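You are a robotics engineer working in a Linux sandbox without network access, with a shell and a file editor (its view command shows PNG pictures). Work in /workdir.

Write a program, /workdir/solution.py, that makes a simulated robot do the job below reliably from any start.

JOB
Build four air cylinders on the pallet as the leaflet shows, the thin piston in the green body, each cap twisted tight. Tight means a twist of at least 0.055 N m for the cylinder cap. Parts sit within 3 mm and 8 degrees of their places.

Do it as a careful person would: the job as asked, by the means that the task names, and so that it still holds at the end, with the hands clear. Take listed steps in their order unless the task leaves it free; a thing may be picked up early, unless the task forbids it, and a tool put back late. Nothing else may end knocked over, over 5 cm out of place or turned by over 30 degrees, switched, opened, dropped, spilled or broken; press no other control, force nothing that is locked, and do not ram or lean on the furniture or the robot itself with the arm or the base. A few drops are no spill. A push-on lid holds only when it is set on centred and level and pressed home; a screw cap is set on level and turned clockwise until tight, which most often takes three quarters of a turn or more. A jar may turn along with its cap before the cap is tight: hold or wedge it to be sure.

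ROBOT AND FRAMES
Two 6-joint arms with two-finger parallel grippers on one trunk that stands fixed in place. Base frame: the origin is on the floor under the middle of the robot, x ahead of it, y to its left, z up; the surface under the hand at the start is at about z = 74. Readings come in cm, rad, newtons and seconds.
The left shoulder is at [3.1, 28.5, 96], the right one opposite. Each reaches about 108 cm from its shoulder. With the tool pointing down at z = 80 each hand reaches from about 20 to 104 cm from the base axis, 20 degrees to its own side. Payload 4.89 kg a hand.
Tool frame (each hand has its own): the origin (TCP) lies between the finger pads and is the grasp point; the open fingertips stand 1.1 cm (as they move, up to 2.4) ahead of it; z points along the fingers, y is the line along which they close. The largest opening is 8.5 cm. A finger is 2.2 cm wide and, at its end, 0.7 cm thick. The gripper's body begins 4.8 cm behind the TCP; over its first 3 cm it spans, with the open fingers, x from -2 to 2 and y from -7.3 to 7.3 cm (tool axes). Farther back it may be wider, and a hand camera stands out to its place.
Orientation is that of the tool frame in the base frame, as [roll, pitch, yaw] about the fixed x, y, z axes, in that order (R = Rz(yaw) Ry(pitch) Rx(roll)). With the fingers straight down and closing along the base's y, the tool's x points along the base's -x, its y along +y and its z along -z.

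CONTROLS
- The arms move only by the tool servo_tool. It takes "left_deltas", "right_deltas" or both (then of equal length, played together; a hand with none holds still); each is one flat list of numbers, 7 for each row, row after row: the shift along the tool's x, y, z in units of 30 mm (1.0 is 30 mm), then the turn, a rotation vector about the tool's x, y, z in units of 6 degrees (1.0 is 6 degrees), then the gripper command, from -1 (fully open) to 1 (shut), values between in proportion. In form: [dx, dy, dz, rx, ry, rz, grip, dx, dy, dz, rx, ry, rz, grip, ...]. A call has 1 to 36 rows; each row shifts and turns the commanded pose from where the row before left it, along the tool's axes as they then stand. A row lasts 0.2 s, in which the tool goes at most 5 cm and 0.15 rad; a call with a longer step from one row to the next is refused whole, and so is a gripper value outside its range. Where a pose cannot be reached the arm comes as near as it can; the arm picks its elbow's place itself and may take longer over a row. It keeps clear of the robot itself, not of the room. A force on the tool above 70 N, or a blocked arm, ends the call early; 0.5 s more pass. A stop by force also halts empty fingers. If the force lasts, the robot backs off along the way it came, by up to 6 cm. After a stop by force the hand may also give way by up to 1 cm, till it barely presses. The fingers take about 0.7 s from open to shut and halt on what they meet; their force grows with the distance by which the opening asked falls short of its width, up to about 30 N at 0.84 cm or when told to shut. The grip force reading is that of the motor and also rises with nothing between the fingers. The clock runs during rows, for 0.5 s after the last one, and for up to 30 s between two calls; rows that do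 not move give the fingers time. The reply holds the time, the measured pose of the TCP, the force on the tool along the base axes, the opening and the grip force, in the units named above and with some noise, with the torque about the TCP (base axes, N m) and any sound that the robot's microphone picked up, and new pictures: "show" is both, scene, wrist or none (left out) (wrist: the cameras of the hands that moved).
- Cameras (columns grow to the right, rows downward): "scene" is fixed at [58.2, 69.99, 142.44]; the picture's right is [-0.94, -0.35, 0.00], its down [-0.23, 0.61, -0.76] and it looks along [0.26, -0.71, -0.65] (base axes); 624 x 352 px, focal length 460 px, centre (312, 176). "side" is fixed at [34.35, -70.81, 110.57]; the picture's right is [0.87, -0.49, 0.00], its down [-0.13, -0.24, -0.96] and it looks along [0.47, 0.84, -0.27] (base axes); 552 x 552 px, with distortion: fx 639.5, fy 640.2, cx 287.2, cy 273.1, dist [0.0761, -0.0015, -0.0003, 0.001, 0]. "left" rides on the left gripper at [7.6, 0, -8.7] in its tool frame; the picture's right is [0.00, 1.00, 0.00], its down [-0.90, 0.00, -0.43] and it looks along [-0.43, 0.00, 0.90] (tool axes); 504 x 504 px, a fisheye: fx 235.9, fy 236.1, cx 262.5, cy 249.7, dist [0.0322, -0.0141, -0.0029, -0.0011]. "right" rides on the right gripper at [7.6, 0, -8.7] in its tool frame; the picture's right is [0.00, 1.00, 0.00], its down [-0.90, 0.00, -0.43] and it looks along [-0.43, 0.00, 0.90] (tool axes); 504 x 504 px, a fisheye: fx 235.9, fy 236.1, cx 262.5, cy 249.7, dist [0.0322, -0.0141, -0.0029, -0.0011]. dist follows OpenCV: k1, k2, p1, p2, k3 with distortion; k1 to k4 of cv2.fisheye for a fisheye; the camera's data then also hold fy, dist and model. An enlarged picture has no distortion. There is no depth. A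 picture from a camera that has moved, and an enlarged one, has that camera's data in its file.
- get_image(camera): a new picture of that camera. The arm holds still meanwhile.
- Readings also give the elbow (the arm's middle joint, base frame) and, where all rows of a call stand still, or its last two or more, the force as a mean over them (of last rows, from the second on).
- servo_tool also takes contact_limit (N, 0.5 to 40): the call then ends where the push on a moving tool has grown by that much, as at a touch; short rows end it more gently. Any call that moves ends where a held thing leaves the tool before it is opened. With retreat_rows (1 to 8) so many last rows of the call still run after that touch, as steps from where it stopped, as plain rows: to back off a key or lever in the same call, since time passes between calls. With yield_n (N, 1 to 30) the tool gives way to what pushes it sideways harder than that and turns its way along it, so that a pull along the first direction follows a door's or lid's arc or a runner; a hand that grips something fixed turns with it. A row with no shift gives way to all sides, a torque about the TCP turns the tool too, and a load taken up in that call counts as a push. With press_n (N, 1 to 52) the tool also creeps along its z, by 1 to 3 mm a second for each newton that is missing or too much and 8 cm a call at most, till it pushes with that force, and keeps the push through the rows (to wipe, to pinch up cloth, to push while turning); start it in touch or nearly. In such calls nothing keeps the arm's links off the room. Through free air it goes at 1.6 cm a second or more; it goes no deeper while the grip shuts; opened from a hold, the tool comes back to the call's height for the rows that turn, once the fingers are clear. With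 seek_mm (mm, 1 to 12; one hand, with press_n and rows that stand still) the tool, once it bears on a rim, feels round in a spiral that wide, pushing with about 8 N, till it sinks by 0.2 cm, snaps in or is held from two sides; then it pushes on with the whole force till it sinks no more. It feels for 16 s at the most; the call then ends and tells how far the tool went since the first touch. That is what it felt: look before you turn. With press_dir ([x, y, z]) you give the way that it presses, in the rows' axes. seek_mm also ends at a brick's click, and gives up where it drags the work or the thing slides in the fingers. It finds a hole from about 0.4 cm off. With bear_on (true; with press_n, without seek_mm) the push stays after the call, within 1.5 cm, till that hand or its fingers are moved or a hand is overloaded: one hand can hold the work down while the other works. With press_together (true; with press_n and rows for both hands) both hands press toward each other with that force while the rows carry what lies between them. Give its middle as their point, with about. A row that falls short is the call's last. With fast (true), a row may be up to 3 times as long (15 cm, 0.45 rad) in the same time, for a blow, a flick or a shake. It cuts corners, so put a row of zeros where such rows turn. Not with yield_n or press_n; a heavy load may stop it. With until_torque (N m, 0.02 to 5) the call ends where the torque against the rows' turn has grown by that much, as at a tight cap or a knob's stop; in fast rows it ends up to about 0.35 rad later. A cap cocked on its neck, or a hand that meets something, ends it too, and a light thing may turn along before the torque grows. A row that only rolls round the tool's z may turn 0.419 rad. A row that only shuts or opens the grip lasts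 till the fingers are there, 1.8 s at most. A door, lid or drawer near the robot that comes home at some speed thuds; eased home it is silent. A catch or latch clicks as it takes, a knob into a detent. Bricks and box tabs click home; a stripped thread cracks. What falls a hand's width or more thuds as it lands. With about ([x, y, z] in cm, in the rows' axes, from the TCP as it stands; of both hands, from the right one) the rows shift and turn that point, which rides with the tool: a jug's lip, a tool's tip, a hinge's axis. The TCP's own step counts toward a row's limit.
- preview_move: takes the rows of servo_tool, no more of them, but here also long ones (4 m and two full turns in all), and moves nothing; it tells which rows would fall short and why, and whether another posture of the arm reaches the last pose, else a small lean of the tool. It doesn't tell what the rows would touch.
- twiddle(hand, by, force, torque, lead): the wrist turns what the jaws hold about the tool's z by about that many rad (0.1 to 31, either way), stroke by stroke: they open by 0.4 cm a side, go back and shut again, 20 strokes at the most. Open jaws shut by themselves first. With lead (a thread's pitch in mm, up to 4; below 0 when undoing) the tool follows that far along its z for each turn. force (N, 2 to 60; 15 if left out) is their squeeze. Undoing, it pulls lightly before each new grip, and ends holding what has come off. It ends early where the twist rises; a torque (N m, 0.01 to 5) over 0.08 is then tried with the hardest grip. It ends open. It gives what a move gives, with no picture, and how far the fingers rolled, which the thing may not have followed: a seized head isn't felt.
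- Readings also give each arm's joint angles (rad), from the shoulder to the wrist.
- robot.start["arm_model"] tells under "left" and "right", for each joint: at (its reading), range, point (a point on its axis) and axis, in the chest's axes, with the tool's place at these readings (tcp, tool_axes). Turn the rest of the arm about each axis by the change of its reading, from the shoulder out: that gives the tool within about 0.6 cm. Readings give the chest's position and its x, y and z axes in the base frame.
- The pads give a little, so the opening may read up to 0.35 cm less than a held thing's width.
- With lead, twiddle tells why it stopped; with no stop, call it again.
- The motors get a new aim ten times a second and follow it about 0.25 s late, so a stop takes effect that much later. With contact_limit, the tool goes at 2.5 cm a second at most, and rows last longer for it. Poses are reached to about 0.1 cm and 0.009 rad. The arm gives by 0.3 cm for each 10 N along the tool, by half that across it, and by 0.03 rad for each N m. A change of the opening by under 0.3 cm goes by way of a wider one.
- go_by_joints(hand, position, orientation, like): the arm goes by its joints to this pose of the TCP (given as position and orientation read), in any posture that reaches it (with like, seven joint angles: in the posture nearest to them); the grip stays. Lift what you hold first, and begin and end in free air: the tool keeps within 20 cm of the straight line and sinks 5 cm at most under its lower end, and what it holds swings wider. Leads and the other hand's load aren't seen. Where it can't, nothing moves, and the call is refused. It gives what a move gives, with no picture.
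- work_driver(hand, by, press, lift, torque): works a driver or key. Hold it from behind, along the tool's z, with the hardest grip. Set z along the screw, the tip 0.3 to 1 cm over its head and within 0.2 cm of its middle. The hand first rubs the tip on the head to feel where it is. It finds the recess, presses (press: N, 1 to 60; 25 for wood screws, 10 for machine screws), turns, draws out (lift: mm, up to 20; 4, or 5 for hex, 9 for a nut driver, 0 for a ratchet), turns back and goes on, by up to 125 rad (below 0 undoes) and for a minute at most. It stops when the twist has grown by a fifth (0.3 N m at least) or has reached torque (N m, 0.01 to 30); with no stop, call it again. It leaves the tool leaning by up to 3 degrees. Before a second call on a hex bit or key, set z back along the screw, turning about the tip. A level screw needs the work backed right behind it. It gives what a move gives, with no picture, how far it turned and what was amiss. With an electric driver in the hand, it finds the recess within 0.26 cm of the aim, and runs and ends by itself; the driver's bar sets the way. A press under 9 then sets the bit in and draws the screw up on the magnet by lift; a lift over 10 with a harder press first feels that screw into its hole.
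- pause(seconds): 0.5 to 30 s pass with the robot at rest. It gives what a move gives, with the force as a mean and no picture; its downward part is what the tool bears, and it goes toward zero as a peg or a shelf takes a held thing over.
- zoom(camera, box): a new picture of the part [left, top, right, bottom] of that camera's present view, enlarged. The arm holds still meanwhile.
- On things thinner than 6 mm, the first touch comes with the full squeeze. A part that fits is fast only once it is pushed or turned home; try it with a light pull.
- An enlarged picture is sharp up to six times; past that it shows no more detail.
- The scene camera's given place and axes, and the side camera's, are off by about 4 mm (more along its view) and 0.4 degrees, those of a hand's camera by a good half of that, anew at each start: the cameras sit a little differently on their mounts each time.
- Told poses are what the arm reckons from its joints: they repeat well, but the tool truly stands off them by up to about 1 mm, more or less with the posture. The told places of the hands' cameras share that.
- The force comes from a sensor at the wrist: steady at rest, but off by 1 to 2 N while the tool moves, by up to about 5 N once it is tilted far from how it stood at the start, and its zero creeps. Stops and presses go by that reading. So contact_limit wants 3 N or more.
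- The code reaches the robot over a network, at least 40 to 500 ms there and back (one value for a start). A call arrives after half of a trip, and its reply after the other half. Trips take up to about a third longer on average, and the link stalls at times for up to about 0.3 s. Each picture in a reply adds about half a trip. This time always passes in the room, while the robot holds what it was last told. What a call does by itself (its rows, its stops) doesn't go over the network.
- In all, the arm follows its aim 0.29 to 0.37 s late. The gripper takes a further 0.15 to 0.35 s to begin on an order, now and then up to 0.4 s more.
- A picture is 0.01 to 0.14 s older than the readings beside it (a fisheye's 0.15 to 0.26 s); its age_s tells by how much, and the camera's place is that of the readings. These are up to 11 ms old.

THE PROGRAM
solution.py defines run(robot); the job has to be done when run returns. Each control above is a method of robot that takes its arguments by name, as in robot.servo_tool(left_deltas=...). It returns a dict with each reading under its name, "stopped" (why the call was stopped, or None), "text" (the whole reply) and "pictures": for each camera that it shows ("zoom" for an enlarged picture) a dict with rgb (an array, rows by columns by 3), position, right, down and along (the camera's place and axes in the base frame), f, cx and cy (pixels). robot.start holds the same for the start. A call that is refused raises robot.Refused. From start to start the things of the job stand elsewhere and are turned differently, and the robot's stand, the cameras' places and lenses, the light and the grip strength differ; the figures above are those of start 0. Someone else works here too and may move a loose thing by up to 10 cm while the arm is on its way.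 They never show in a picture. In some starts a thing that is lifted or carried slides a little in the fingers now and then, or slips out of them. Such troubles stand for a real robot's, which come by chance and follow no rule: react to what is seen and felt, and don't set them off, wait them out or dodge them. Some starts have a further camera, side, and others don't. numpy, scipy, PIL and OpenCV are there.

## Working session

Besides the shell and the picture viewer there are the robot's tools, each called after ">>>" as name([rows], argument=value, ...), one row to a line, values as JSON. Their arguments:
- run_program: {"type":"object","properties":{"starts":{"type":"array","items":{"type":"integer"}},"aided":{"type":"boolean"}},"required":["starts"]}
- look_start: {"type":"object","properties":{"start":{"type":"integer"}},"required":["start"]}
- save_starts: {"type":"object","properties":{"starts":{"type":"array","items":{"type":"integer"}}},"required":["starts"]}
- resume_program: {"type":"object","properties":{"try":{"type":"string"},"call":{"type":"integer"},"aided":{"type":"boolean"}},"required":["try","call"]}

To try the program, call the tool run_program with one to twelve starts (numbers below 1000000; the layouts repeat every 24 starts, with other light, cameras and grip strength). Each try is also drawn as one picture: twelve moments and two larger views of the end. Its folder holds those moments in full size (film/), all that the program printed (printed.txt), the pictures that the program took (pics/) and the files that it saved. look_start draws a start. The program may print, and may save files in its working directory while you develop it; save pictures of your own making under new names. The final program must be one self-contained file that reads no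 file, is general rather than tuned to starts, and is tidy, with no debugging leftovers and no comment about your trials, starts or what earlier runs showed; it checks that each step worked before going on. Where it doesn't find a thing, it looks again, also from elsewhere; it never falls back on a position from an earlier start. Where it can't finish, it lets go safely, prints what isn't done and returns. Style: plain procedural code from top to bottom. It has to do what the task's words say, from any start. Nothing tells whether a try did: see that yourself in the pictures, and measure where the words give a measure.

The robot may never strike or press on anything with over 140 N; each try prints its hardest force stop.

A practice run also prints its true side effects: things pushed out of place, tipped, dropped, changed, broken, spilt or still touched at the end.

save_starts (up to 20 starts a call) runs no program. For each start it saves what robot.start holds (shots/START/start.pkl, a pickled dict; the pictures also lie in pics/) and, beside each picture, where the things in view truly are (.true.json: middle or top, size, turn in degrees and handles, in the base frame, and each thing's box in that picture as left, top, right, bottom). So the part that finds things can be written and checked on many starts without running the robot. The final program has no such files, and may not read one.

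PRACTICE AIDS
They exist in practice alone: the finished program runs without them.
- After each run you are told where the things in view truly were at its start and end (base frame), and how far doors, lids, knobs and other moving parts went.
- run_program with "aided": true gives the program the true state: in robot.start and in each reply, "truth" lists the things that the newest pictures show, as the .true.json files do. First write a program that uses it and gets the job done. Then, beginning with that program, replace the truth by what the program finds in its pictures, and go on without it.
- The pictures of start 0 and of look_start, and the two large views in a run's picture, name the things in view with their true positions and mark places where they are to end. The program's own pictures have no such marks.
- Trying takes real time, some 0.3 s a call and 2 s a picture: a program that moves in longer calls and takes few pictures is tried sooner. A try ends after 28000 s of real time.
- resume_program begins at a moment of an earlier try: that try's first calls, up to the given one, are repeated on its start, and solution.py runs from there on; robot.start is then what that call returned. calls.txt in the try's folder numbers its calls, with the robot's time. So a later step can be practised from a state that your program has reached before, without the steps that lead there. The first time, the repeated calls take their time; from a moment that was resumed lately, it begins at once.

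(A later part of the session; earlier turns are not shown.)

>>> run_program(starts=[324,325,326,327,328,329,330,331,332,333,334,335])

```text
start 324: the program ran to its end; ended at 883 s after 439 calls; force stops 0; side effects: none; picture: runs/065_start324/film.png
truly, at the start (base frame, cm): assembly pallet middle [89.9, -1.7, 76.0], turned 6.0 degrees; wide-bore cylinder body middle [78.4, -11.8, 75.2], turned 2.0 degrees; wide piston middle [70.5, 26.1, 75.0], turned 69.0 degrees; coil spring middle [79.7, 5.1, 74.7], turned 170.0 degrees; narrow-bore cylinder body middle [86.2, 19.5, 75.1], turned -113.0 degrees; thin piston middle [95.1, 27.5, 75.0], turned -5.0 degrees; coil spring middle [86.5, -24.7, 74.7], turned 92.0 degrees; wide-bore cylinder body middle [93.8, 12.7, 75.2], turned 59.0 degrees; wide piston middle [92.1, 21.1, 75.0], turned 147.0 degrees; coil spring middle [76.1, 12.9, 74.7], turned 160.0 degrees; wide-bore cylinder body middle [85.0, 12.2, 75.2], turned 10.0 degrees; wide piston middle [70.5, -8.2, 75.0], turned -50.0 degrees; coil spring middle [69.4, 5.5, 74.7], turned -126.0 degrees; cylinder cap middle [94.4, -29.4, 74.4], turned 146.0 degrees; cylinder cap middle [71.5, -30.9, 74.4], turned -78.0 degrees; cylinder cap middle [91.1, -17.1, 74.4], turned -26.0 degrees
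truly, at the end (base frame, cm): assembly pallet middle [90.1, -1.7, 76.0], turned 6.0 degrees; wide-bore cylinder body middle [87.4, -7.8, 78.7], turned -35.0 degrees; wide piston middle [92.7, 4.4, 78.8], turned 8.0 degrees; coil spring middle [93.9, -7.1, 78.9], turned 139.0 degrees; narrow-bore cylinder body middle [86.2, 3.7, 78.6], turned -151.0 degrees; thin piston middle [86.2, 3.7, 78.8], turned -110.0 degrees; coil spring middle [87.4, -7.8, 78.9], turned 57.0 degrees; wide-bore cylinder body middle [93.9, -7.1, 78.7], turned 68.0 degrees; wide piston middle [94.0, -7.1, 78.8], turned 114.0 degrees; coil spring middle [92.7, 4.4, 78.9], turned 135.0 degrees; wide-bore cylinder body middle [92.7, 4.4, 78.7], turned 2.0 degrees; wide piston middle [87.4, -7.9, 78.8], turned -80.0 degrees; coil spring middle [86.2, 3.7, 78.9], turned -163.0 degrees; cylinder cap middle [93.9, -7.1, 80.0], turned 90.0 degrees; cylinder cap middle [87.4, -7.8, 80.0], turned -141.0 degrees; cylinder cap middle [86.2, 3.7, 79.7], turned -105.0 degrees
Cylinder 1 (orange body): done.
Cylinder 2 (silver body): done.
Cylinder 3 (green body): done.
Cylinder 4 (orange body): done.

start 325: the program ran to its end; ended at 697 s after 409 calls; force stops 0; side effects: none; picture: runs/065_start325/film.png
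truly, at the start (base frame, cm): assembly pallet middle [79.1, -2.9, 76.0], turned -7.0 degrees; wide-bore cylinder body middle [69.5, 11.9, 75.2], turned 118.0 degrees; wide piston middle [64.3, 3.4, 75.0], turned 88.0 degrees; coil spring middle [59.1, 22.8, 74.7], turned -25.0 degrees; narrow-bore cylinder body middle [81.1, 13.7, 75.1], turned 100.0 degrees; thin piston middle [81.2, -24.6, 75.0], turned 12.0 degrees; coil spring middle [61.8, -13.6, 74.7], turned 74.0 degrees; wide-bore cylinder body middle [61.9, -2.3, 75.2], turned -87.0 degrees; wide piston middle [72.4, 17.7, 75.0], turned 74.0 degrees; coil spring middle [68.4, -21.2, 74.7], turned -7.0 degrees; wide-bore cylinder body middle [81.9, 20.8, 75.2], turned 93.0 degrees; wide piston middle [69.9, 22.3, 75.0], turned 34.0 degrees; coil spring middle [68.0, -0.5, 74.7], turned 64.0 degrees; cylinder cap middle [78.3, -32.6, 74.4], turned -10.0 degrees; cylinder cap middle [64.2, -28.6, 74.4], turned 121.0 degrees; cylinder cap middle [81.4, -16.4, 74.4], turned -23.0 degrees
truly, at the end (base frame, cm): assembly pallet middle [79.2, -2.8, 76.0], turned -7.0 degrees; wide-bore cylinder body middle [75.1, -8.2, 78.7], turned 93.0 degrees; wide piston middle [81.7, -9.1, 78.8], turned 48.0 degrees; coil spring middle [76.6, 3.2, 78.9], turned -65.0 degrees; narrow-bore cylinder body middle [76.5, 3.2, 78.6], turned 62.0 degrees; thin piston middle [76.6, 3.2, 78.8], turned -37.0 degrees; coil spring middle [75.1, -8.1, 78.9], turned 55.0 degrees; wide-bore cylinder body middle [81.7, -9.0, 78.7], turned -124.0 degrees; wide piston middle [75.1, -8.1, 78.8], turned 48.0 degrees; coil spring middle [81.7, -9.1, 78.9], turned -48.0 degrees; wide-bore cylinder body middle [83.1, 2.4, 78.7], turned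 55.0 degrees; wide piston middle [83.1, 2.4, 78.8], turned -1.0 degrees; coil spring middle [83.2, 2.4, 78.9], turned 22.0 degrees; cylinder cap middle [81.7, -9.0, 80.0], turned 32.0 degrees; cylinder cap middle [75.1, -8.2, 80.0], turned 70.0 degrees; cylinder cap middle [83.1, 2.4, 80.0], turned -151.0 degrees
Cylinder 1 (orange body): done.
Cylinder 2 (silver body): done.
Cylinder 3 (green body): done.
Cylinder 4 (orange body): done.

start 326: the program ran to its end; ended at 1130 s after 463 calls; force stops 0; side effects: none; picture: runs/065_start326/film.png
truly, at the start (base frame, cm): assembly pallet middle [91.1, 2.7, 76.0], turned -3.0 degrees; wide-bore cylinder body middle [75.0, 24.5, 75.2], turned -179.0 degrees; wide piston middle [95.6, 23.0, 75.0], turned -104.0 degrees; coil spring middle [87.2, -28.9, 74.7], turned -178.0 degrees; narrow-bore cylinder body middle [89.4, 20.2, 75.1], turned -115.0 degrees; thin piston middle [81.0, 13.0, 75.0], turned 148.0 degrees; coil spring middle [78.7, -11.1, 74.7], turned -98.0 degrees; wide-bore cylinder body middle [84.2, 30.8, 75.2], turned -36.0 degrees; wide piston middle [78.8, 2.4, 75.0], turned -1.0 degrees; coil spring middle [69.2, -23.4, 74.7], turned -114.0 degrees; wide-bore cylinder body middle [95.4, 29.3, 75.2], turned 53.0 degrees; wide piston middle [73.4, 2.5, 75.0], turned -8.0 degrees; coil spring middle [84.0, -9.9, 74.7], turned -67.0 degrees; cylinder cap middle [71.7, 8.6, 74.4], turned -177.0 degrees; cylinder cap middle [84.2, -20.2, 74.4], turned 52.0 degrees; cylinder cap middle [73.9, -9.9, 74.4], turned -9.0 degrees
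truly, at the end (base frame, cm): assembly pallet middle [91.5, 2.5, 76.0], turned -4.0 degrees; wide-bore cylinder body middle [87.7, -3.1, 78.7], turned 169.0 degrees; wide piston middle [95.1, 8.0, 78.8], turned -143.0 degrees; coil spring middle [94.5, -3.4, 78.9], turned -144.0 degrees; narrow-bore cylinder body middle [88.6, 8.4, 78.6], turned -148.0 degrees; thin piston middle [88.6, 8.3, 78.8], turned 105.0 degrees; coil spring middle [95.1, 8.0, 78.9], turned -132.0 degrees; wide-bore cylinder body middle [94.3, -3.5, 78.7], turned -153.0 degrees; wide piston middle [94.3, -3.4, 78.8], turned -17.0 degrees; coil spring middle [87.9, -3.0, 78.9], turned -113.0 degrees; wide-bore cylinder body middle [95.1, 8.0, 78.7], turned 27.0 degrees; wide piston middle [87.8, -3.1, 78.8], turned -11.0 degrees; coil spring middle [88.6, 8.3, 78.9], turned -118.0 degrees; cylinder cap middle [88.6, 8.4, 79.7], turned 119.0 degrees; cylinder cap middle [87.7, -3.1, 80.0], turned 1.0 degrees; cylinder cap middle [95.1, 8.0, 80.0], turned -81.0 degrees
Trouble: the green body is not where it was.
Trouble: the right hand did not arrive (off its aim).
Cylinder 1 (orange body): done.
Cylinder 2 (silver body): done.
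Cylinder 3 (green body): done.
Cylinder 4 (orange body): done.

start 327: the program ran to its end; ended at 783 s after 411 calls; force stops 0; side effects: none; picture: runs/065_start327/film.png
truly, at the start (base frame, cm): assembly pallet middle [85.3, 9.5, 76.0], turned -10.0 degrees; wide-bore cylinder body middle [69.0, 5.1, 75.2], turned -59.0 degrees; wide piston middle [84.7, 34.6, 75.0], turned 100.0 degrees; coil spring middle [66.2, 10.9, 74.7], turned 87.0 degrees; narrow-bore cylinder body middle [79.2, 31.3, 75.1], turned -127.0 degrees; thin piston middle [69.8, 18.3, 75.0], turned 36.0 degrees; coil spring middle [81.3, -12.6, 74.7], turned -8.0 degrees; wide-bore cylinder body middle [68.3, 28.3, 75.2], turned 105.0 degrees; wide piston middle [71.7, 22.4, 75.0], turned 57.0 degrees; coil spring middle [79.3, 23.3, 74.7], turned 48.0 degrees; wide-bore cylinder body middle [86.2, 28.3, 75.2], turned -11.0 degrees; wide piston middle [72.3, 35.5, 75.0], turned 48.0 degrees; coil spring middle [87.0, -10.6, 74.7], turned 123.0 degrees; cylinder cap middle [70.2, -6.9, 74.4], turned 29.0 degrees; cylinder cap middle [80.6, -5.4, 74.4], turned -143.0 degrees; cylinder cap middle [80.4, -21.9, 74.4], turned 101.0 degrees
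truly, at the end (base frame, cm): assembly pallet middle [85.3, 9.5, 76.0], turned -10.0 degrees; wide-bore cylinder body middle [81.0, 4.4, 78.7], turned -96.0 degrees; wide piston middle [81.0, 4.4, 78.8], turned 69.0 degrees; coil spring middle [89.5, 14.6, 78.9], turned 50.0 degrees; narrow-bore cylinder body middle [83.0, 15.7, 78.6], turned -167.0 degrees; thin piston middle [83.0, 15.8, 78.8], turned -34.0 degrees; coil spring middle [87.4, 3.3, 78.9], turned -42.0 degrees; wide-bore cylinder body middle [87.5, 3.2, 78.7], turned 68.0 degrees; wide piston middle [87.4, 3.3, 78.8], turned 25.0 degrees; coil spring middle [83.0, 15.7, 78.9], turned 30.0 degrees; wide-bore cylinder body middle [89.5, 14.6, 78.7], turned -45.0 degrees; wide piston middle [89.6, 14.6, 78.8], turned -29.0 degrees; coil spring middle [80.9, 4.4, 78.9], turned 81.0 degrees; cylinder cap middle [89.5, 14.6, 80.0], turned -31.0 degrees; cylinder cap middle [83.0, 15.7, 79.7], turned 128.0 degrees; cylinder cap middle [87.5, 3.2, 80.0], turned 148.0 degrees
Cylinder 1 (orange body): done.
Cylinder 2 (silver body): done.
Cylinder 3 (green body): done.
Cylinder 4 (orange body): done.

start 328: the program ran to its end; ended at 767 s after 421 calls; force stops 0; side effects: none; picture: runs/065_start328/film.png
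truly, at the start (base frame, cm): assembly pallet middle [89.0, 4.3, 76.0], turned -10.0 degrees; wide-bore cylinder body middle [76.5, 12.2, 75.2], turned 4.0 degrees; wide piston middle [79.8, 20.5, 75.0], turned 75.0 degrees; coil spring middle [82.7, -9.4, 74.7], turned -96.0 degrees; narrow-bore cylinder body middle [88.9, 31.6, 75.1], turned -12.0 degrees; thin piston middle [71.9, -10.0, 75.0], turned -126.0 degrees; coil spring middle [79.2, -8.7, 74.7], turned -133.0 degrees; wide-bore cylinder body middle [80.9, 25.8, 75.2], turned 18.0 degrees; wide piston middle [73.4, 19.8, 75.0], turned -141.0 degrees; coil spring middle [70.5, 4.4, 74.7], turned -162.0 degrees; wide-bore cylinder body middle [92.5, 24.4, 75.2], turned 127.0 degrees; wide piston middle [85.1, 17.7, 75.0], turned 90.0 degrees; coil spring middle [80.7, -21.6, 74.7], turned -75.0 degrees; cylinder cap middle [77.1, 3.7, 74.4], turned -98.0 degrees; cylinder cap middle [90.3, -17.4, 74.4], turned 173.0 degrees; cylinder cap middle [99.5, -25.0, 74.4], turned -165.0 degrees
truly, at the end (base frame, cm): assembly pallet middle [88.9, 4.5, 76.0], turned -15.0 degrees; wide-bore cylinder body middle [84.2, -0.2, 78.7], turned -36.0 degrees; wide piston middle [93.5, 9.2, 78.8], turned 29.0 degrees; coil spring middle [84.4, -0.3, 78.9], turned -139.0 degrees; narrow-bore cylinder body middle [87.3, 10.9, 78.6], turned -102.0 degrees; thin piston middle [87.3, 10.9, 78.8], turned -163.0 degrees; coil spring middle [93.4, 9.1, 78.9], turned -149.0 degrees; wide-bore cylinder body middle [90.6, -1.9, 78.7], turned -56.0 degrees; wide piston middle [84.3, -0.3, 78.8], turned 175.0 degrees; coil spring middle [87.4, 10.8, 78.9], turned 160.0 degrees; wide-bore cylinder body middle [93.5, 9.3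, 78.7], turned 84.0 degrees; wide piston middle [90.6, -1.9, 78.8], turned 91.0 degrees; coil spring middle [90.6, -1.8, 78.9], turned -94.0 degrees; cylinder cap middle [87.3, 10.9, 79.7], turned -159.0 degrees; cylinder cap middle [84.2, -0.2, 80.0], turned 110.0 degrees; cylinder cap middle [90.6, -1.9, 80.0], turned 135.0 degrees
Cylinder 1 (orange body): done.
Cylinder 2 (silver body): done.
Cylinder 3 (green body): done.
Cylinder 4 (orange body): done.

start 329: the program ran to its end; ended at 736 s after 417 calls; force stops 0; side effects: none; picture: runs/065_start329/film.png
truly, at the start (base frame, cm): assembly pallet middle [88.5, 13.0, 76.0], turned 0.0 degrees; wide-bore cylinder body middle [77.9, 37.3, 75.2], turned -65.0 degrees; wide piston middle [76.3, 16.7, 75.0], turned -100.0 degrees; coil spring middle [85.9, 32.8, 74.7], turned 58.0 degrees; narrow-bore cylinder body middle [103.3, 41.8, 75.1], turned 54.0 degrees; thin piston middle [77.0, 9.6, 75.0], turned 4.0 degrees; coil spring middle [74.2, 28.1, 74.7], turned 90.0 degrees; wide-bore cylinder body middle [88.7, 27.4, 75.2], turned 69.0 degrees; wide piston middle [70.2, 24.4, 75.0], turned -113.0 degrees; coil spring middle [75.9, -6.0, 74.7], turned 171.0 degrees; wide-bore cylinder body middle [79.6, 27.4, 75.2], turned -83.0 degrees; wide piston middle [75.1, 4.9, 75.0], turned 105.0 degrees; coil spring middle [73.6, -12.2, 74.7], turned 133.0 degrees; cylinder cap middle [76.7, -0.7, 74.4], turned -114.0 degrees; cylinder cap middle [80.4, -11.3, 74.4], turned -5.0 degrees; cylinder cap middle [85.0, -4.3, 74.4], turned -57.0 degrees
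truly, at the end (base frame, cm): assembly pallet middle [88.6, 13.1, 76.0], turned 0.0 degrees; wide-bore cylinder body middle [91.8, 18.9, 78.7], turned -109.0 degrees; wide piston middle [85.4, 7.5, 78.8], turned -147.0 degrees; coil spring middle [85.3, 18.7, 78.9], turned 32.0 degrees; narrow-bore cylinder body middle [85.3, 18.8, 78.6], turned 11.0 degrees; thin piston middle [85.3, 18.8, 78.8], turned -24.0 degrees; coil spring middle [91.7, 18.8, 78.9], turned 46.0 degrees; wide-bore cylinder body middle [92.0, 7.5, 78.7], turned 100.0 degrees; wide piston middle [91.7, 18.8, 78.8], turned -150.0 degrees; coil spring middle [85.4, 7.6, 78.9], turned 95.0 degrees; wide-bore cylinder body middle [85.4, 7.4, 78.7], turned -114.0 degrees; wide piston middle [92.1, 7.5, 78.8], turned 97.0 degrees; coil spring middle [92.2, 7.4, 78.9], turned 120.0 degrees; cylinder cap middle [85.3, 18.8, 79.7], turned -165.0 degrees; cylinder cap middle [92.0, 7.5, 80.0], turned -5.0 degrees; cylinder cap middle [91.8, 18.9, 80.0], turned -127.0 degrees
Cylinder 1 (orange body): done.
Cylinder 2 (silver body): done.
Cylinder 3 (green body): done.
Cylinder 4 (orange body): done.

start 330: the program ran to its end; ended at 1026 s after 527 calls; force stops 0; side effects: none; picture: runs/065_start330/film.png
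truly, at the start (base frame, cm): assembly pallet middle [88.0, 1.9, 76.0], turned 4.0 degrees; wide-bore cylinder body middle [107.2, 20.6, 75.2], turned 70.0 degrees; wide piston middle [78.1, 10.0, 75.0], turned 125.0 degrees; coil spring middle [92.1, -32.2, 74.7], turned -10.0 degrees; narrow-bore cylinder body middle [73.3, 25.0, 75.1], turned -159.0 degrees; thin piston middle [86.0, -11.8, 75.0], turned 43.0 degrees; coil spring middle [83.7, 22.0, 74.7], turned -88.0 degrees; wide-bore cylinder body middle [88.7, 19.0, 75.2], turned -166.0 degrees; wide piston middle [73.6, 4.1, 75.0], turned 109.0 degrees; coil spring middle [90.1, -15.9, 74.7], turned -91.0 degrees; wide-bore cylinder body middle [82.3, 17.1, 75.2], turned -173.0 degrees; wide piston middle [69.4, 7.8, 75.0], turned 139.0 degrees; coil spring middle [71.3, -20.2, 74.7], turned 50.0 degrees; cylinder cap middle [88.2, -21.6, 74.4], turned -170.0 degrees; cylinder cap middle [81.7, -21.7, 74.4], turned -2.0 degrees; cylinder cap middle [76.3, -28.7, 74.4], turned -125.0 degrees
truly, at the end (base frame, cm): assembly pallet middle [88.1, 3.2, 76.0], turned 6.0 degrees; wide-bore cylinder body middle [85.4, -2.9, 78.7], turned 63.0 degrees; wide piston middle [90.7, 9.2, 78.8], turned 73.0 degrees; coil spring middle [85.5, -2.9, 78.9], turned -81.0 degrees; narrow-bore cylinder body middle [84.3, 8.5, 78.6], turned 167.0 degrees; thin piston middle [84.2, 8.5, 78.8], turned -24.0 degrees; coil spring middle [90.7, 9.2, 78.9], turned -141.0 degrees; wide-bore cylinder body middle [92.0, -2.2, 78.7], turned 83.0 degrees; wide piston middle [85.4, -2.9, 78.8], turned 73.0 degrees; coil spring middle [84.3, 8.4, 78.9], turned -116.0 degrees; wide-bore cylinder body middle [90.8, 9.2, 78.7],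 turned 125.0 degrees; wide piston middle [92.1, -2.1, 78.8], turned 99.0 degrees; coil spring middle [92.1, -2.0, 78.9], turned -7.0 degrees; cylinder cap middle [84.3, 8.5, 79.7], turned 150.0 degrees; cylinder cap middle [92.0, -2.2, 80.0], turned -73.0 degrees; cylinder cap middle [85.4, -2.9, 80.0], turned -163.0 degrees
Trouble: the spring is not where it was.
Trouble: the cap did not come tight.
Trouble: the cap did not come tight.
Cylinder 1 (orange body): done.
Cylinder 2 (silver body): done.
Cylinder 3 (green body): done.
Cylinder 4 (orange body): done.

start 331: the program ran to its end; ended at 1033 s after 502 calls; force stops 0; side effects: none; picture: runs/065_start331/film.png
truly, at the start (base frame, cm): assembly pallet middle [89.8, 10.5, 76.0], turned -8.0 degrees; wide-bore cylinder body middle [72.0, -4.4, 75.2], turned -50.0 degrees; wide piston middle [74.8, 19.3, 75.0], turned -149.0 degrees; coil spring middle [74.6, -19.3, 74.7], turned -172.0 degrees; narrow-bore cylinder body middle [81.7, 37.5, 75.1], turned 113.0 degrees; thin piston middle [90.6, -9.6, 75.0], turned -180.0 degrees; coil spring middle [79.3, 18.0, 74.7], turned 148.0 degrees; wide-bore cylinder body middle [94.0, 25.1, 75.2], turned -122.0 degrees; wide piston middle [81.7, 27.3, 75.0], turned -159.0 degrees; coil spring middle [95.8, -5.3, 74.7], turned 17.0 degrees; wide-bore cylinder body middle [67.9, 23.7, 75.2], turned 116.0 degrees; wide piston middle [78.0, -3.7, 75.0], turned 169.0 degrees; coil spring middle [80.4, -21.3, 74.7], turned -81.0 degrees; cylinder cap middle [80.1, -12.3, 74.4], turned 69.0 degrees; cylinder cap middle [77.8, 8.3, 74.4], turned 92.0 degrees; cylinder cap middle [86.8, -16.3, 74.4], turned 13.0 degrees
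truly, at the end (base frame, cm): assembly pallet middle [90.0, 10.5, 76.0], turned -8.0 degrees; wide-bore cylinder body middle [85.8, 5.3, 78.7], turned -150.0 degrees; wide piston middle [85.8, 5.3, 78.8], turned 115.0 degrees; coil spring middle [85.8, 5.4, 78.9], turned 108.0 degrees; narrow-bore cylinder body middle [87.5, 16.6, 78.6], turned 20.0 degrees; thin piston middle [87.6, 16.7, 78.8], turned 166.0 degrees; coil spring middle [87.5, 16.6, 78.9], turned 109.0 degrees; wide-bore cylinder body middle [92.3, 4.3, 78.7], turned -149.0 degrees; wide piston middle [94.1, 15.7, 78.8], turned 176.0 degrees; coil spring middle [94.1, 15.7, 78.9], turned -19.0 degrees; wide-bore cylinder body middle [94.0, 15.7, 78.7], turned 84.0 degrees; wide piston middle [92.4, 4.3, 78.8], turned 157.0 degrees; coil spring middle [92.4, 4.3, 78.9], turned -8.0 degrees; cylinder cap middle [94.0, 15.7, 80.0], turned 6.0 degrees; cylinder cap middle [87.5, 16.6, 79.7], turned 32.0 degrees; cylinder cap middle [85.8, 5.3, 80.0], turned -97.0 degrees
Trouble: the cap is not where it was.
Trouble: the cap did not come tight.
Cylinder 1 (orange body): done.
Cylinder 2 (silver body): done.
Cylinder 3 (green body): done.
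Cylinder 4 (orange body): done.

start 332: the program ran to its end; ended at 861 s after 428 calls; force stops 0; side effects: none; picture: runs/065_start332/film.png
truly, at the start (base frame, cm): assembly pallet middle [90.6, 2.5, 76.0], turned -2.0 degrees; wide-bore cylinder body middle [86.1, -20.2, 75.2], turned -116.0 degrees; wide piston middle [72.9, 2.1, 75.0], turned -7.0 degrees; coil spring middle [75.2, -25.1, 74.7], turned -90.0 degrees; narrow-bore cylinder body middle [94.7, 23.2, 75.1], turned 17.0 degrees; thin piston middle [89.2, 25.8, 75.0], turned 34.0 degrees; coil spring middle [88.7, -13.0, 74.7], turned 109.0 degrees; wide-bore cylinder body middle [72.6, -7.1, 75.2], turned 104.0 degrees; wide piston middle [72.7, 21.4, 75.0], turned 107.0 degrees; coil spring middle [67.2, -12.6, 74.7], turned 100.0 degrees; wide-bore cylinder body middle [78.3, 19.4, 75.2], turned 179.0 degrees; wide piston middle [81.2, 26.4, 75.0], turned -4.0 degrees; coil spring middle [92.1, -21.3, 74.7], turned -4.0 degrees; cylinder cap middle [75.3, -17.3, 74.4], turned 141.0 degrees; cylinder cap middle [73.6, 11.9, 74.4], turned 40.0 degrees; cylinder cap middle [81.9, -10.3, 74.4], turned 6.0 degrees
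truly, at the end (base frame, cm): assembly pallet middle [91.0, 2.5, 76.0], turned -4.0 degrees; wide-bore cylinder body middle [87.3, -3.0, 78.7], turned -153.0 degrees; wide piston middle [93.8, -3.4, 78.8], turned -25.0 degrees; coil spring middle [94.0, -3.4, 78.9], turned -119.0 degrees; narrow-bore cylinder body middle [88.1, 8.5, 78.6], turned -20.0 degrees; thin piston middle [88.0, 8.5, 78.8], turned -1.0 degrees; coil spring middle [94.6, 8.1, 78.9], turned 97.0 degrees; wide-bore cylinder body middle [93.9, -3.4, 78.7], turned 72.0 degrees; wide piston middle [87.4, -3.0, 78.8], turned 59.0 degrees; coil spring middle [88.1, 8.5, 78.9], turned 65.0 degrees; wide-bore cylinder body middle [94.6, 8.1, 78.7], turned 152.0 degrees; wide piston middle [94.7, 8.1, 78.8], turned -30.0 degrees; coil spring middle [87.3, -3.0, 78.9], turned -43.0 degrees; cylinder cap middle [87.3, -3.0, 80.0], turned 80.0 degrees; cylinder cap middle [88.1, 8.5, 79.7], turned -23.0 degrees; cylinder cap middle [94.6, 8.1, 80.0], turned -67.0 degrees
Cylinder 1 (orange body): done.
Cylinder 2 (silver body): done.
Cylinder 3 (green body): done.
Cylinder 4 (orange body): done.

start 333: the program ran to its end; ended at 866 s after 457 calls; force stops 0; side effects: none; picture: runs/065_start333/film.png
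truly, at the start (base frame, cm): assembly pallet middle [90.1, 13.1, 76.0], turned 4.0 degrees; wide-bore cylinder body middle [77.1, 30.7, 75.2], turned 81.0 degrees; wide piston middle [71.5, 41.6, 75.0], turned -8.0 degrees; coil spring middle [79.0, 35.8, 74.7], turned 158.0 degrees; narrow-bore cylinder body middle [90.6, 35.0, 75.1], turned -92.0 degrees; thin piston middle [95.4, 35.7, 75.0], turned -126.0 degrees; coil spring middle [83.3, -6.0, 74.7], turned 33.0 degrees; wide-bore cylinder body middle [78.8, 4.0, 75.2], turned 23.0 degrees; wide piston middle [84.9, 29.9, 75.0], turned 101.0 degrees; coil spring middle [75.5, 20.8, 74.7], turned 55.0 degrees; wide-bore cylinder body middle [68.8, 31.5, 75.2], turned -166.0 degrees; wide piston middle [94.9, -4.0, 75.0], turned 54.0 degrees; coil spring middle [79.3, 11.7, 74.7], turned -139.0 degrees; cylinder cap middle [72.6, 14.0, 74.4], turned -41.0 degrees; cylinder cap middle [71.2, -18.1, 74.4], turned -44.0 degrees; cylinder cap middle [92.8, -15.3, 74.4], turned -17.0 degrees
truly, at the end (base frame, cm): assembly pallet middle [90.2, 13.0, 76.0], turned 4.0 degrees; wide-bore cylinder body middle [87.2, 7.1, 78.7], turned 33.0 degrees; wide piston middle [92.9, 19.0, 78.8], turned -97.0 degrees; coil spring middle [92.9, 19.1, 78.9], turned 131.0 degrees; narrow-bore cylinder body middle [86.4, 18.5, 78.6], turned -129.0 degrees; thin piston middle [86.4, 18.5, 78.8], turned -164.0 degrees; coil spring middle [87.3, 7.1, 78.9], turned -4.0 degrees; wide-bore cylinder body middle [93.8, 7.6, 78.7], turned 2.0 degrees; wide piston middle [93.8, 7.5, 78.8], turned 88.0 degrees; coil spring middle [86.4, 18.5, 78.9], turned 19.0 degrees; wide-bore cylinder body middle [93.0, 19.0, 78.7], turned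 162.0 degrees; wide piston middle [87.3, 7.1, 78.8], turned -2.0 degrees; coil spring middle [94.0, 7.6, 78.9], turned -163.0 degrees; cylinder cap middle [93.0, 19.0, 80.0], turned -99.0 degrees; cylinder cap middle [87.2, 7.1, 80.0], turned -107.0 degrees; cylinder cap middle [93.8, 7.6, 80.0], turned -80.0 degrees
Trouble: the wide piston is not where it was.
Cylinder 1 (orange body): done.
Cylinder 2 (silver body): done.
Cylinder 3 (green body): done.
Cylinder 4 (orange body): done.

start 334: the program ran to its end; ended at 869 s after 479 calls; force stops 0; side effects: none; picture: runs/065_start334/film.png
truly, at the start (base frame, cm): assembly pallet middle [85.9, 2.6, 76.0], turned -3.0 degrees; wide-bore cylinder body middle [72.5, 23.8, 75.2], turned 70.0 degrees; wide piston middle [91.5, 22.1, 75.0], turned 137.0 degrees; coil spring middle [67.4, 28.1, 74.7], turned 88.0 degrees; narrow-bore cylinder body middle [66.7, 16.1, 75.1], turned -2.0 degrees; thin piston middle [87.5, 15.0, 75.0], turned -48.0 degrees; coil spring middle [90.9, -27.2, 74.7], turned -155.0 degrees; wide-bore cylinder body middle [80.5, 16.9, 75.2], turned -114.0 degrees; wide piston middle [68.9, 8.7, 75.0], turned 99.0 degrees; coil spring middle [75.0, 3.6, 74.7], turned -76.0 degrees; wide-bore cylinder body middle [81.6, 29.1, 75.2], turned 97.0 degrees; wide piston middle [89.6, -11.8, 75.0], turned -20.0 degrees; coil spring middle [71.3, 0.4, 74.7], turned -112.0 degrees; cylinder cap middle [80.3, -24.5, 74.4], turned 178.0 degrees; cylinder cap middle [69.8, -5.4, 74.4], turned -93.0 degrees; cylinder cap middle [84.3, -17.3, 74.4], turned -155.0 degrees
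truly, at the end (base frame, cm): assembly pallet middle [86.1, 2.6, 76.0], turned -4.0 degrees; wide-bore cylinder body middle [82.3, -3.0, 78.7], turned 32.0 degrees; wide piston middle [89.6, 8.2, 78.8], turned 113.0 degrees; coil spring middle [83.1, 8.5, 78.9], turned 48.0 degrees; narrow-bore cylinder body middle [83.1, 8.6, 78.6], turned -30.0 degrees; thin piston middle [83.0, 8.5, 78.8], turned -147.0 degrees; coil spring middle [88.8, -3.3, 78.9], turned 125.0 degrees; wide-bore cylinder body middle [88.9, -3.3, 78.7], turned -166.0 degrees; wide piston middle [82.4, -2.9, 78.8], turned 73.0 degrees; coil spring middle [89.7, 8.1, 78.9], turned -107.0 degrees; wide-bore cylinder body middle [89.7, 8.1, 78.7], turned 68.0 degrees; wide piston middle [88.9, -3.3, 78.8], turned -86.0 degrees; coil spring middle [82.4, -3.0, 78.9], turned -148.0 degrees; cylinder cap middle [88.9, -3.3, 80.0], turned 175.0 degrees; cylinder cap middle [83.1, 8.6, 79.7], turned -156.0 degrees; cylinder cap middle [89.7, 8.1, 80.0], turned 175.0 degrees
Trouble: the green body is not where it was.
Trouble: the cap did not come tight.
Cylinder 1 (orange body): done.
Cylinder 2 (silver body): done.
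Cylinder 3 (green body): done.
Cylinder 4 (orange body): done.

start 335: the program ran to its end; ended at 963 s after 505 calls; force stops 0; side effects: none; picture: runs/065_start335/film.png
truly, at the start (base frame, cm): assembly pallet middle [87.7, 1.4, 76.0], turned 90.0 degrees; wide-bore cylinder body middle [70.9, -1.5, 75.2], turned -56.0 degrees; wide piston middle [91.6, 23.3, 75.0], turned -14.0 degrees; coil spring middle [78.3, 10.1, 74.7], turned 158.0 degrees; narrow-bore cylinder body middle [85.1, 13.8, 75.1], turned 114.0 degrees; thin piston middle [74.8, 5.2, 75.0], turned -43.0 degrees; coil spring middle [68.2, -8.0, 74.7], turned 153.0 degrees; wide-bore cylinder body middle [78.1, 26.5, 75.2], turned 135.0 degrees; wide piston middle [74.1, -8.1, 75.0], turned -29.0 degrees; coil spring middle [83.5, -15.0, 74.7], turned 3.0 degrees; wide-bore cylinder body middle [97.8, 25.1, 75.2], turned 166.0 degrees; wide piston middle [73.7, -24.5, 75.0], turned 9.0 degrees; coil spring middle [88.8, -18.1, 74.7], turned -172.0 degrees; cylinder cap middle [89.5, -12.6, 74.4], turned -43.0 degrees; cylinder cap middle [72.9, -19.2, 74.4], turned -152.0 degrees; cylinder cap middle [92.3, -25.1, 74.4], turned 112.0 degrees
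truly, at the end (base frame, cm): assembly pallet middle [87.7, 1.8, 76.0], turned 89.0 degrees; wide-bore cylinder body middle [93.3, -1.7, 78.7], turned -38.0 degrees; wide piston middle [93.4, 5.0, 78.8], turned -35.0 degrees; coil spring middle [93.6, 5.1, 78.9], turned 173.0 degrees; narrow-bore cylinder body middle [81.8, -1.4, 78.6], turned 41.0 degrees; thin piston middle [81.8, -1.4, 78.8], turned 70.0 degrees; coil spring middle [82.0, 5.2, 78.9], turned 106.0 degrees; wide-bore cylinder body middle [93.5, 5.0, 78.7], turned 61.0 degrees; wide piston middle [82.0, 5.2, 78.8], turned -80.0 degrees; coil spring middle [93.4, -1.7, 78.9], turned -2.0 degrees; wide-bore cylinder body middle [82.0, 5.2, 78.7], turned 123.0 degrees; wide piston middle [93.4, -1.7, 78.8], turned -26.0 degrees; coil spring middle [81.9, -1.4, 78.9], turned 151.0 degrees; cylinder cap middle [93.5, 5.0, 80.0], turned -118.0 degrees; cylinder cap middle [82.0, 5.2, 80.0], turned -171.0 degrees; cylinder cap middle [93.3, -1.7, 80.0], turned 79.0 degrees
Trouble: the left hand did not arrive (stopped in row 2 (left hand): the held thing left the tool; the commanded pose is now the measured one).
Trouble: the right hand did not arrive (stopped in row 9 (right hand): the held thing left the tool; the commanded pose is now the measured one).
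Cylinder 1 (orange body): done.
Cylinder 2 (silver body): done.
Cylinder 3 (green body): done.
Cylinder 4 (orange body): done.
```

```bash
cd /workdir && python3 - <<'EOF'
import glob,cv2,numpy as np
tiles=[]
for s in range(324,336):
    im=cv2.imread(sorted(glob.glob('runs/065_start%d/film/*'%s))[-1])
    crop=cv2.resize(im[130:320,170:470],None,fx=1.4,fy=1.4,interpolation=cv2.INTER_CUBIC)
    cv2.putText(crop,str(s),(4,18),0,0.6,(0,0,255),2); tiles.append(crop)
cv2.imwrite('/tmp/ends.png',np.vstack([np.hstack(tiles[i:i+3]) for i in (0,3,6,9)]))
EOF
cmp solution.py dev/final_v5.txt && cmp solution.py runs/065_start335/solution.py && echo final-in-place
for p in "left the tool" "not where it was" "did not come tight" "off its aim" "not in its place"; do echo "$p: $(grep -l "$p" runs/06[35]_*/printed.txt | sed 's/.*start//;s/\/.*//' | tr '\n' ' ') n=$(cat runs/06[35]_*/printed.txt | grep -c "$p")"; done; grep -n "#" solution.py
```

```text
final-in-place
left the tool: 313 319 335  n=4
not where it was: 315 317 318 322 323 326 330 331 333 334  n=10
did not come tight: 319 322 323 330 331 334  n=10
off its aim: 326  n=1
not in its place:  n=0
28:# Each kind of part: height and radius (cm), and the channel in which it stands out.
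40:# The leaflet's arrangement, in the pallet's frame: x toward the label, y to the left of that.
46:# How each family is gripped (cm): its width there, and how far under its top the fingertips reach.
59:# The hand and the obstacles are taken as larger than they are, so a little overlap is still tried, with care.
64:# The gripper's body, camera and last wrist joint as spheres in the tool frame: x, y, z, radius.
```

View /tmp/ends.png

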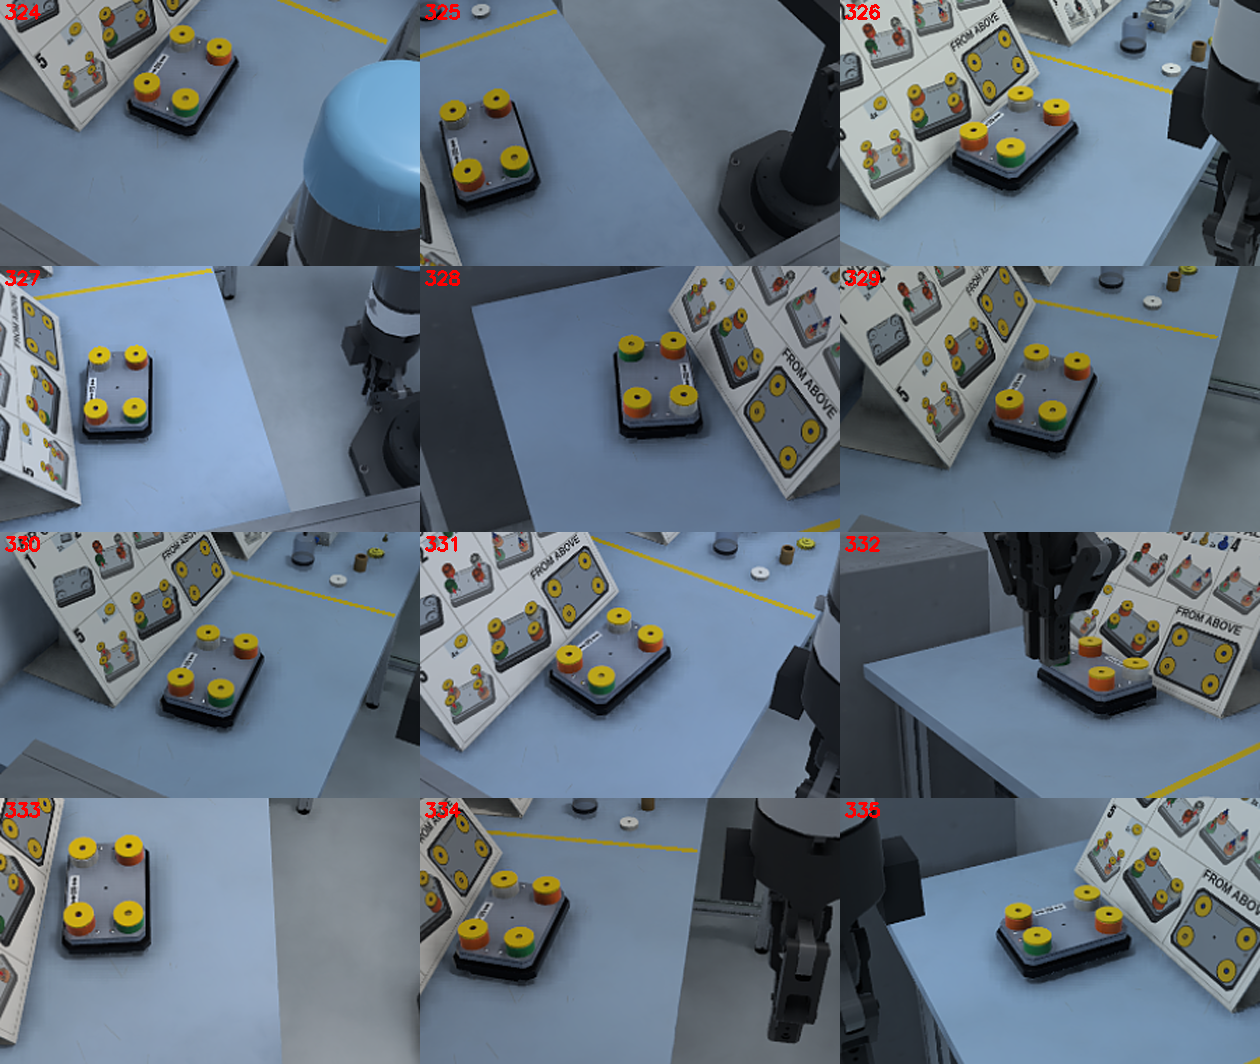

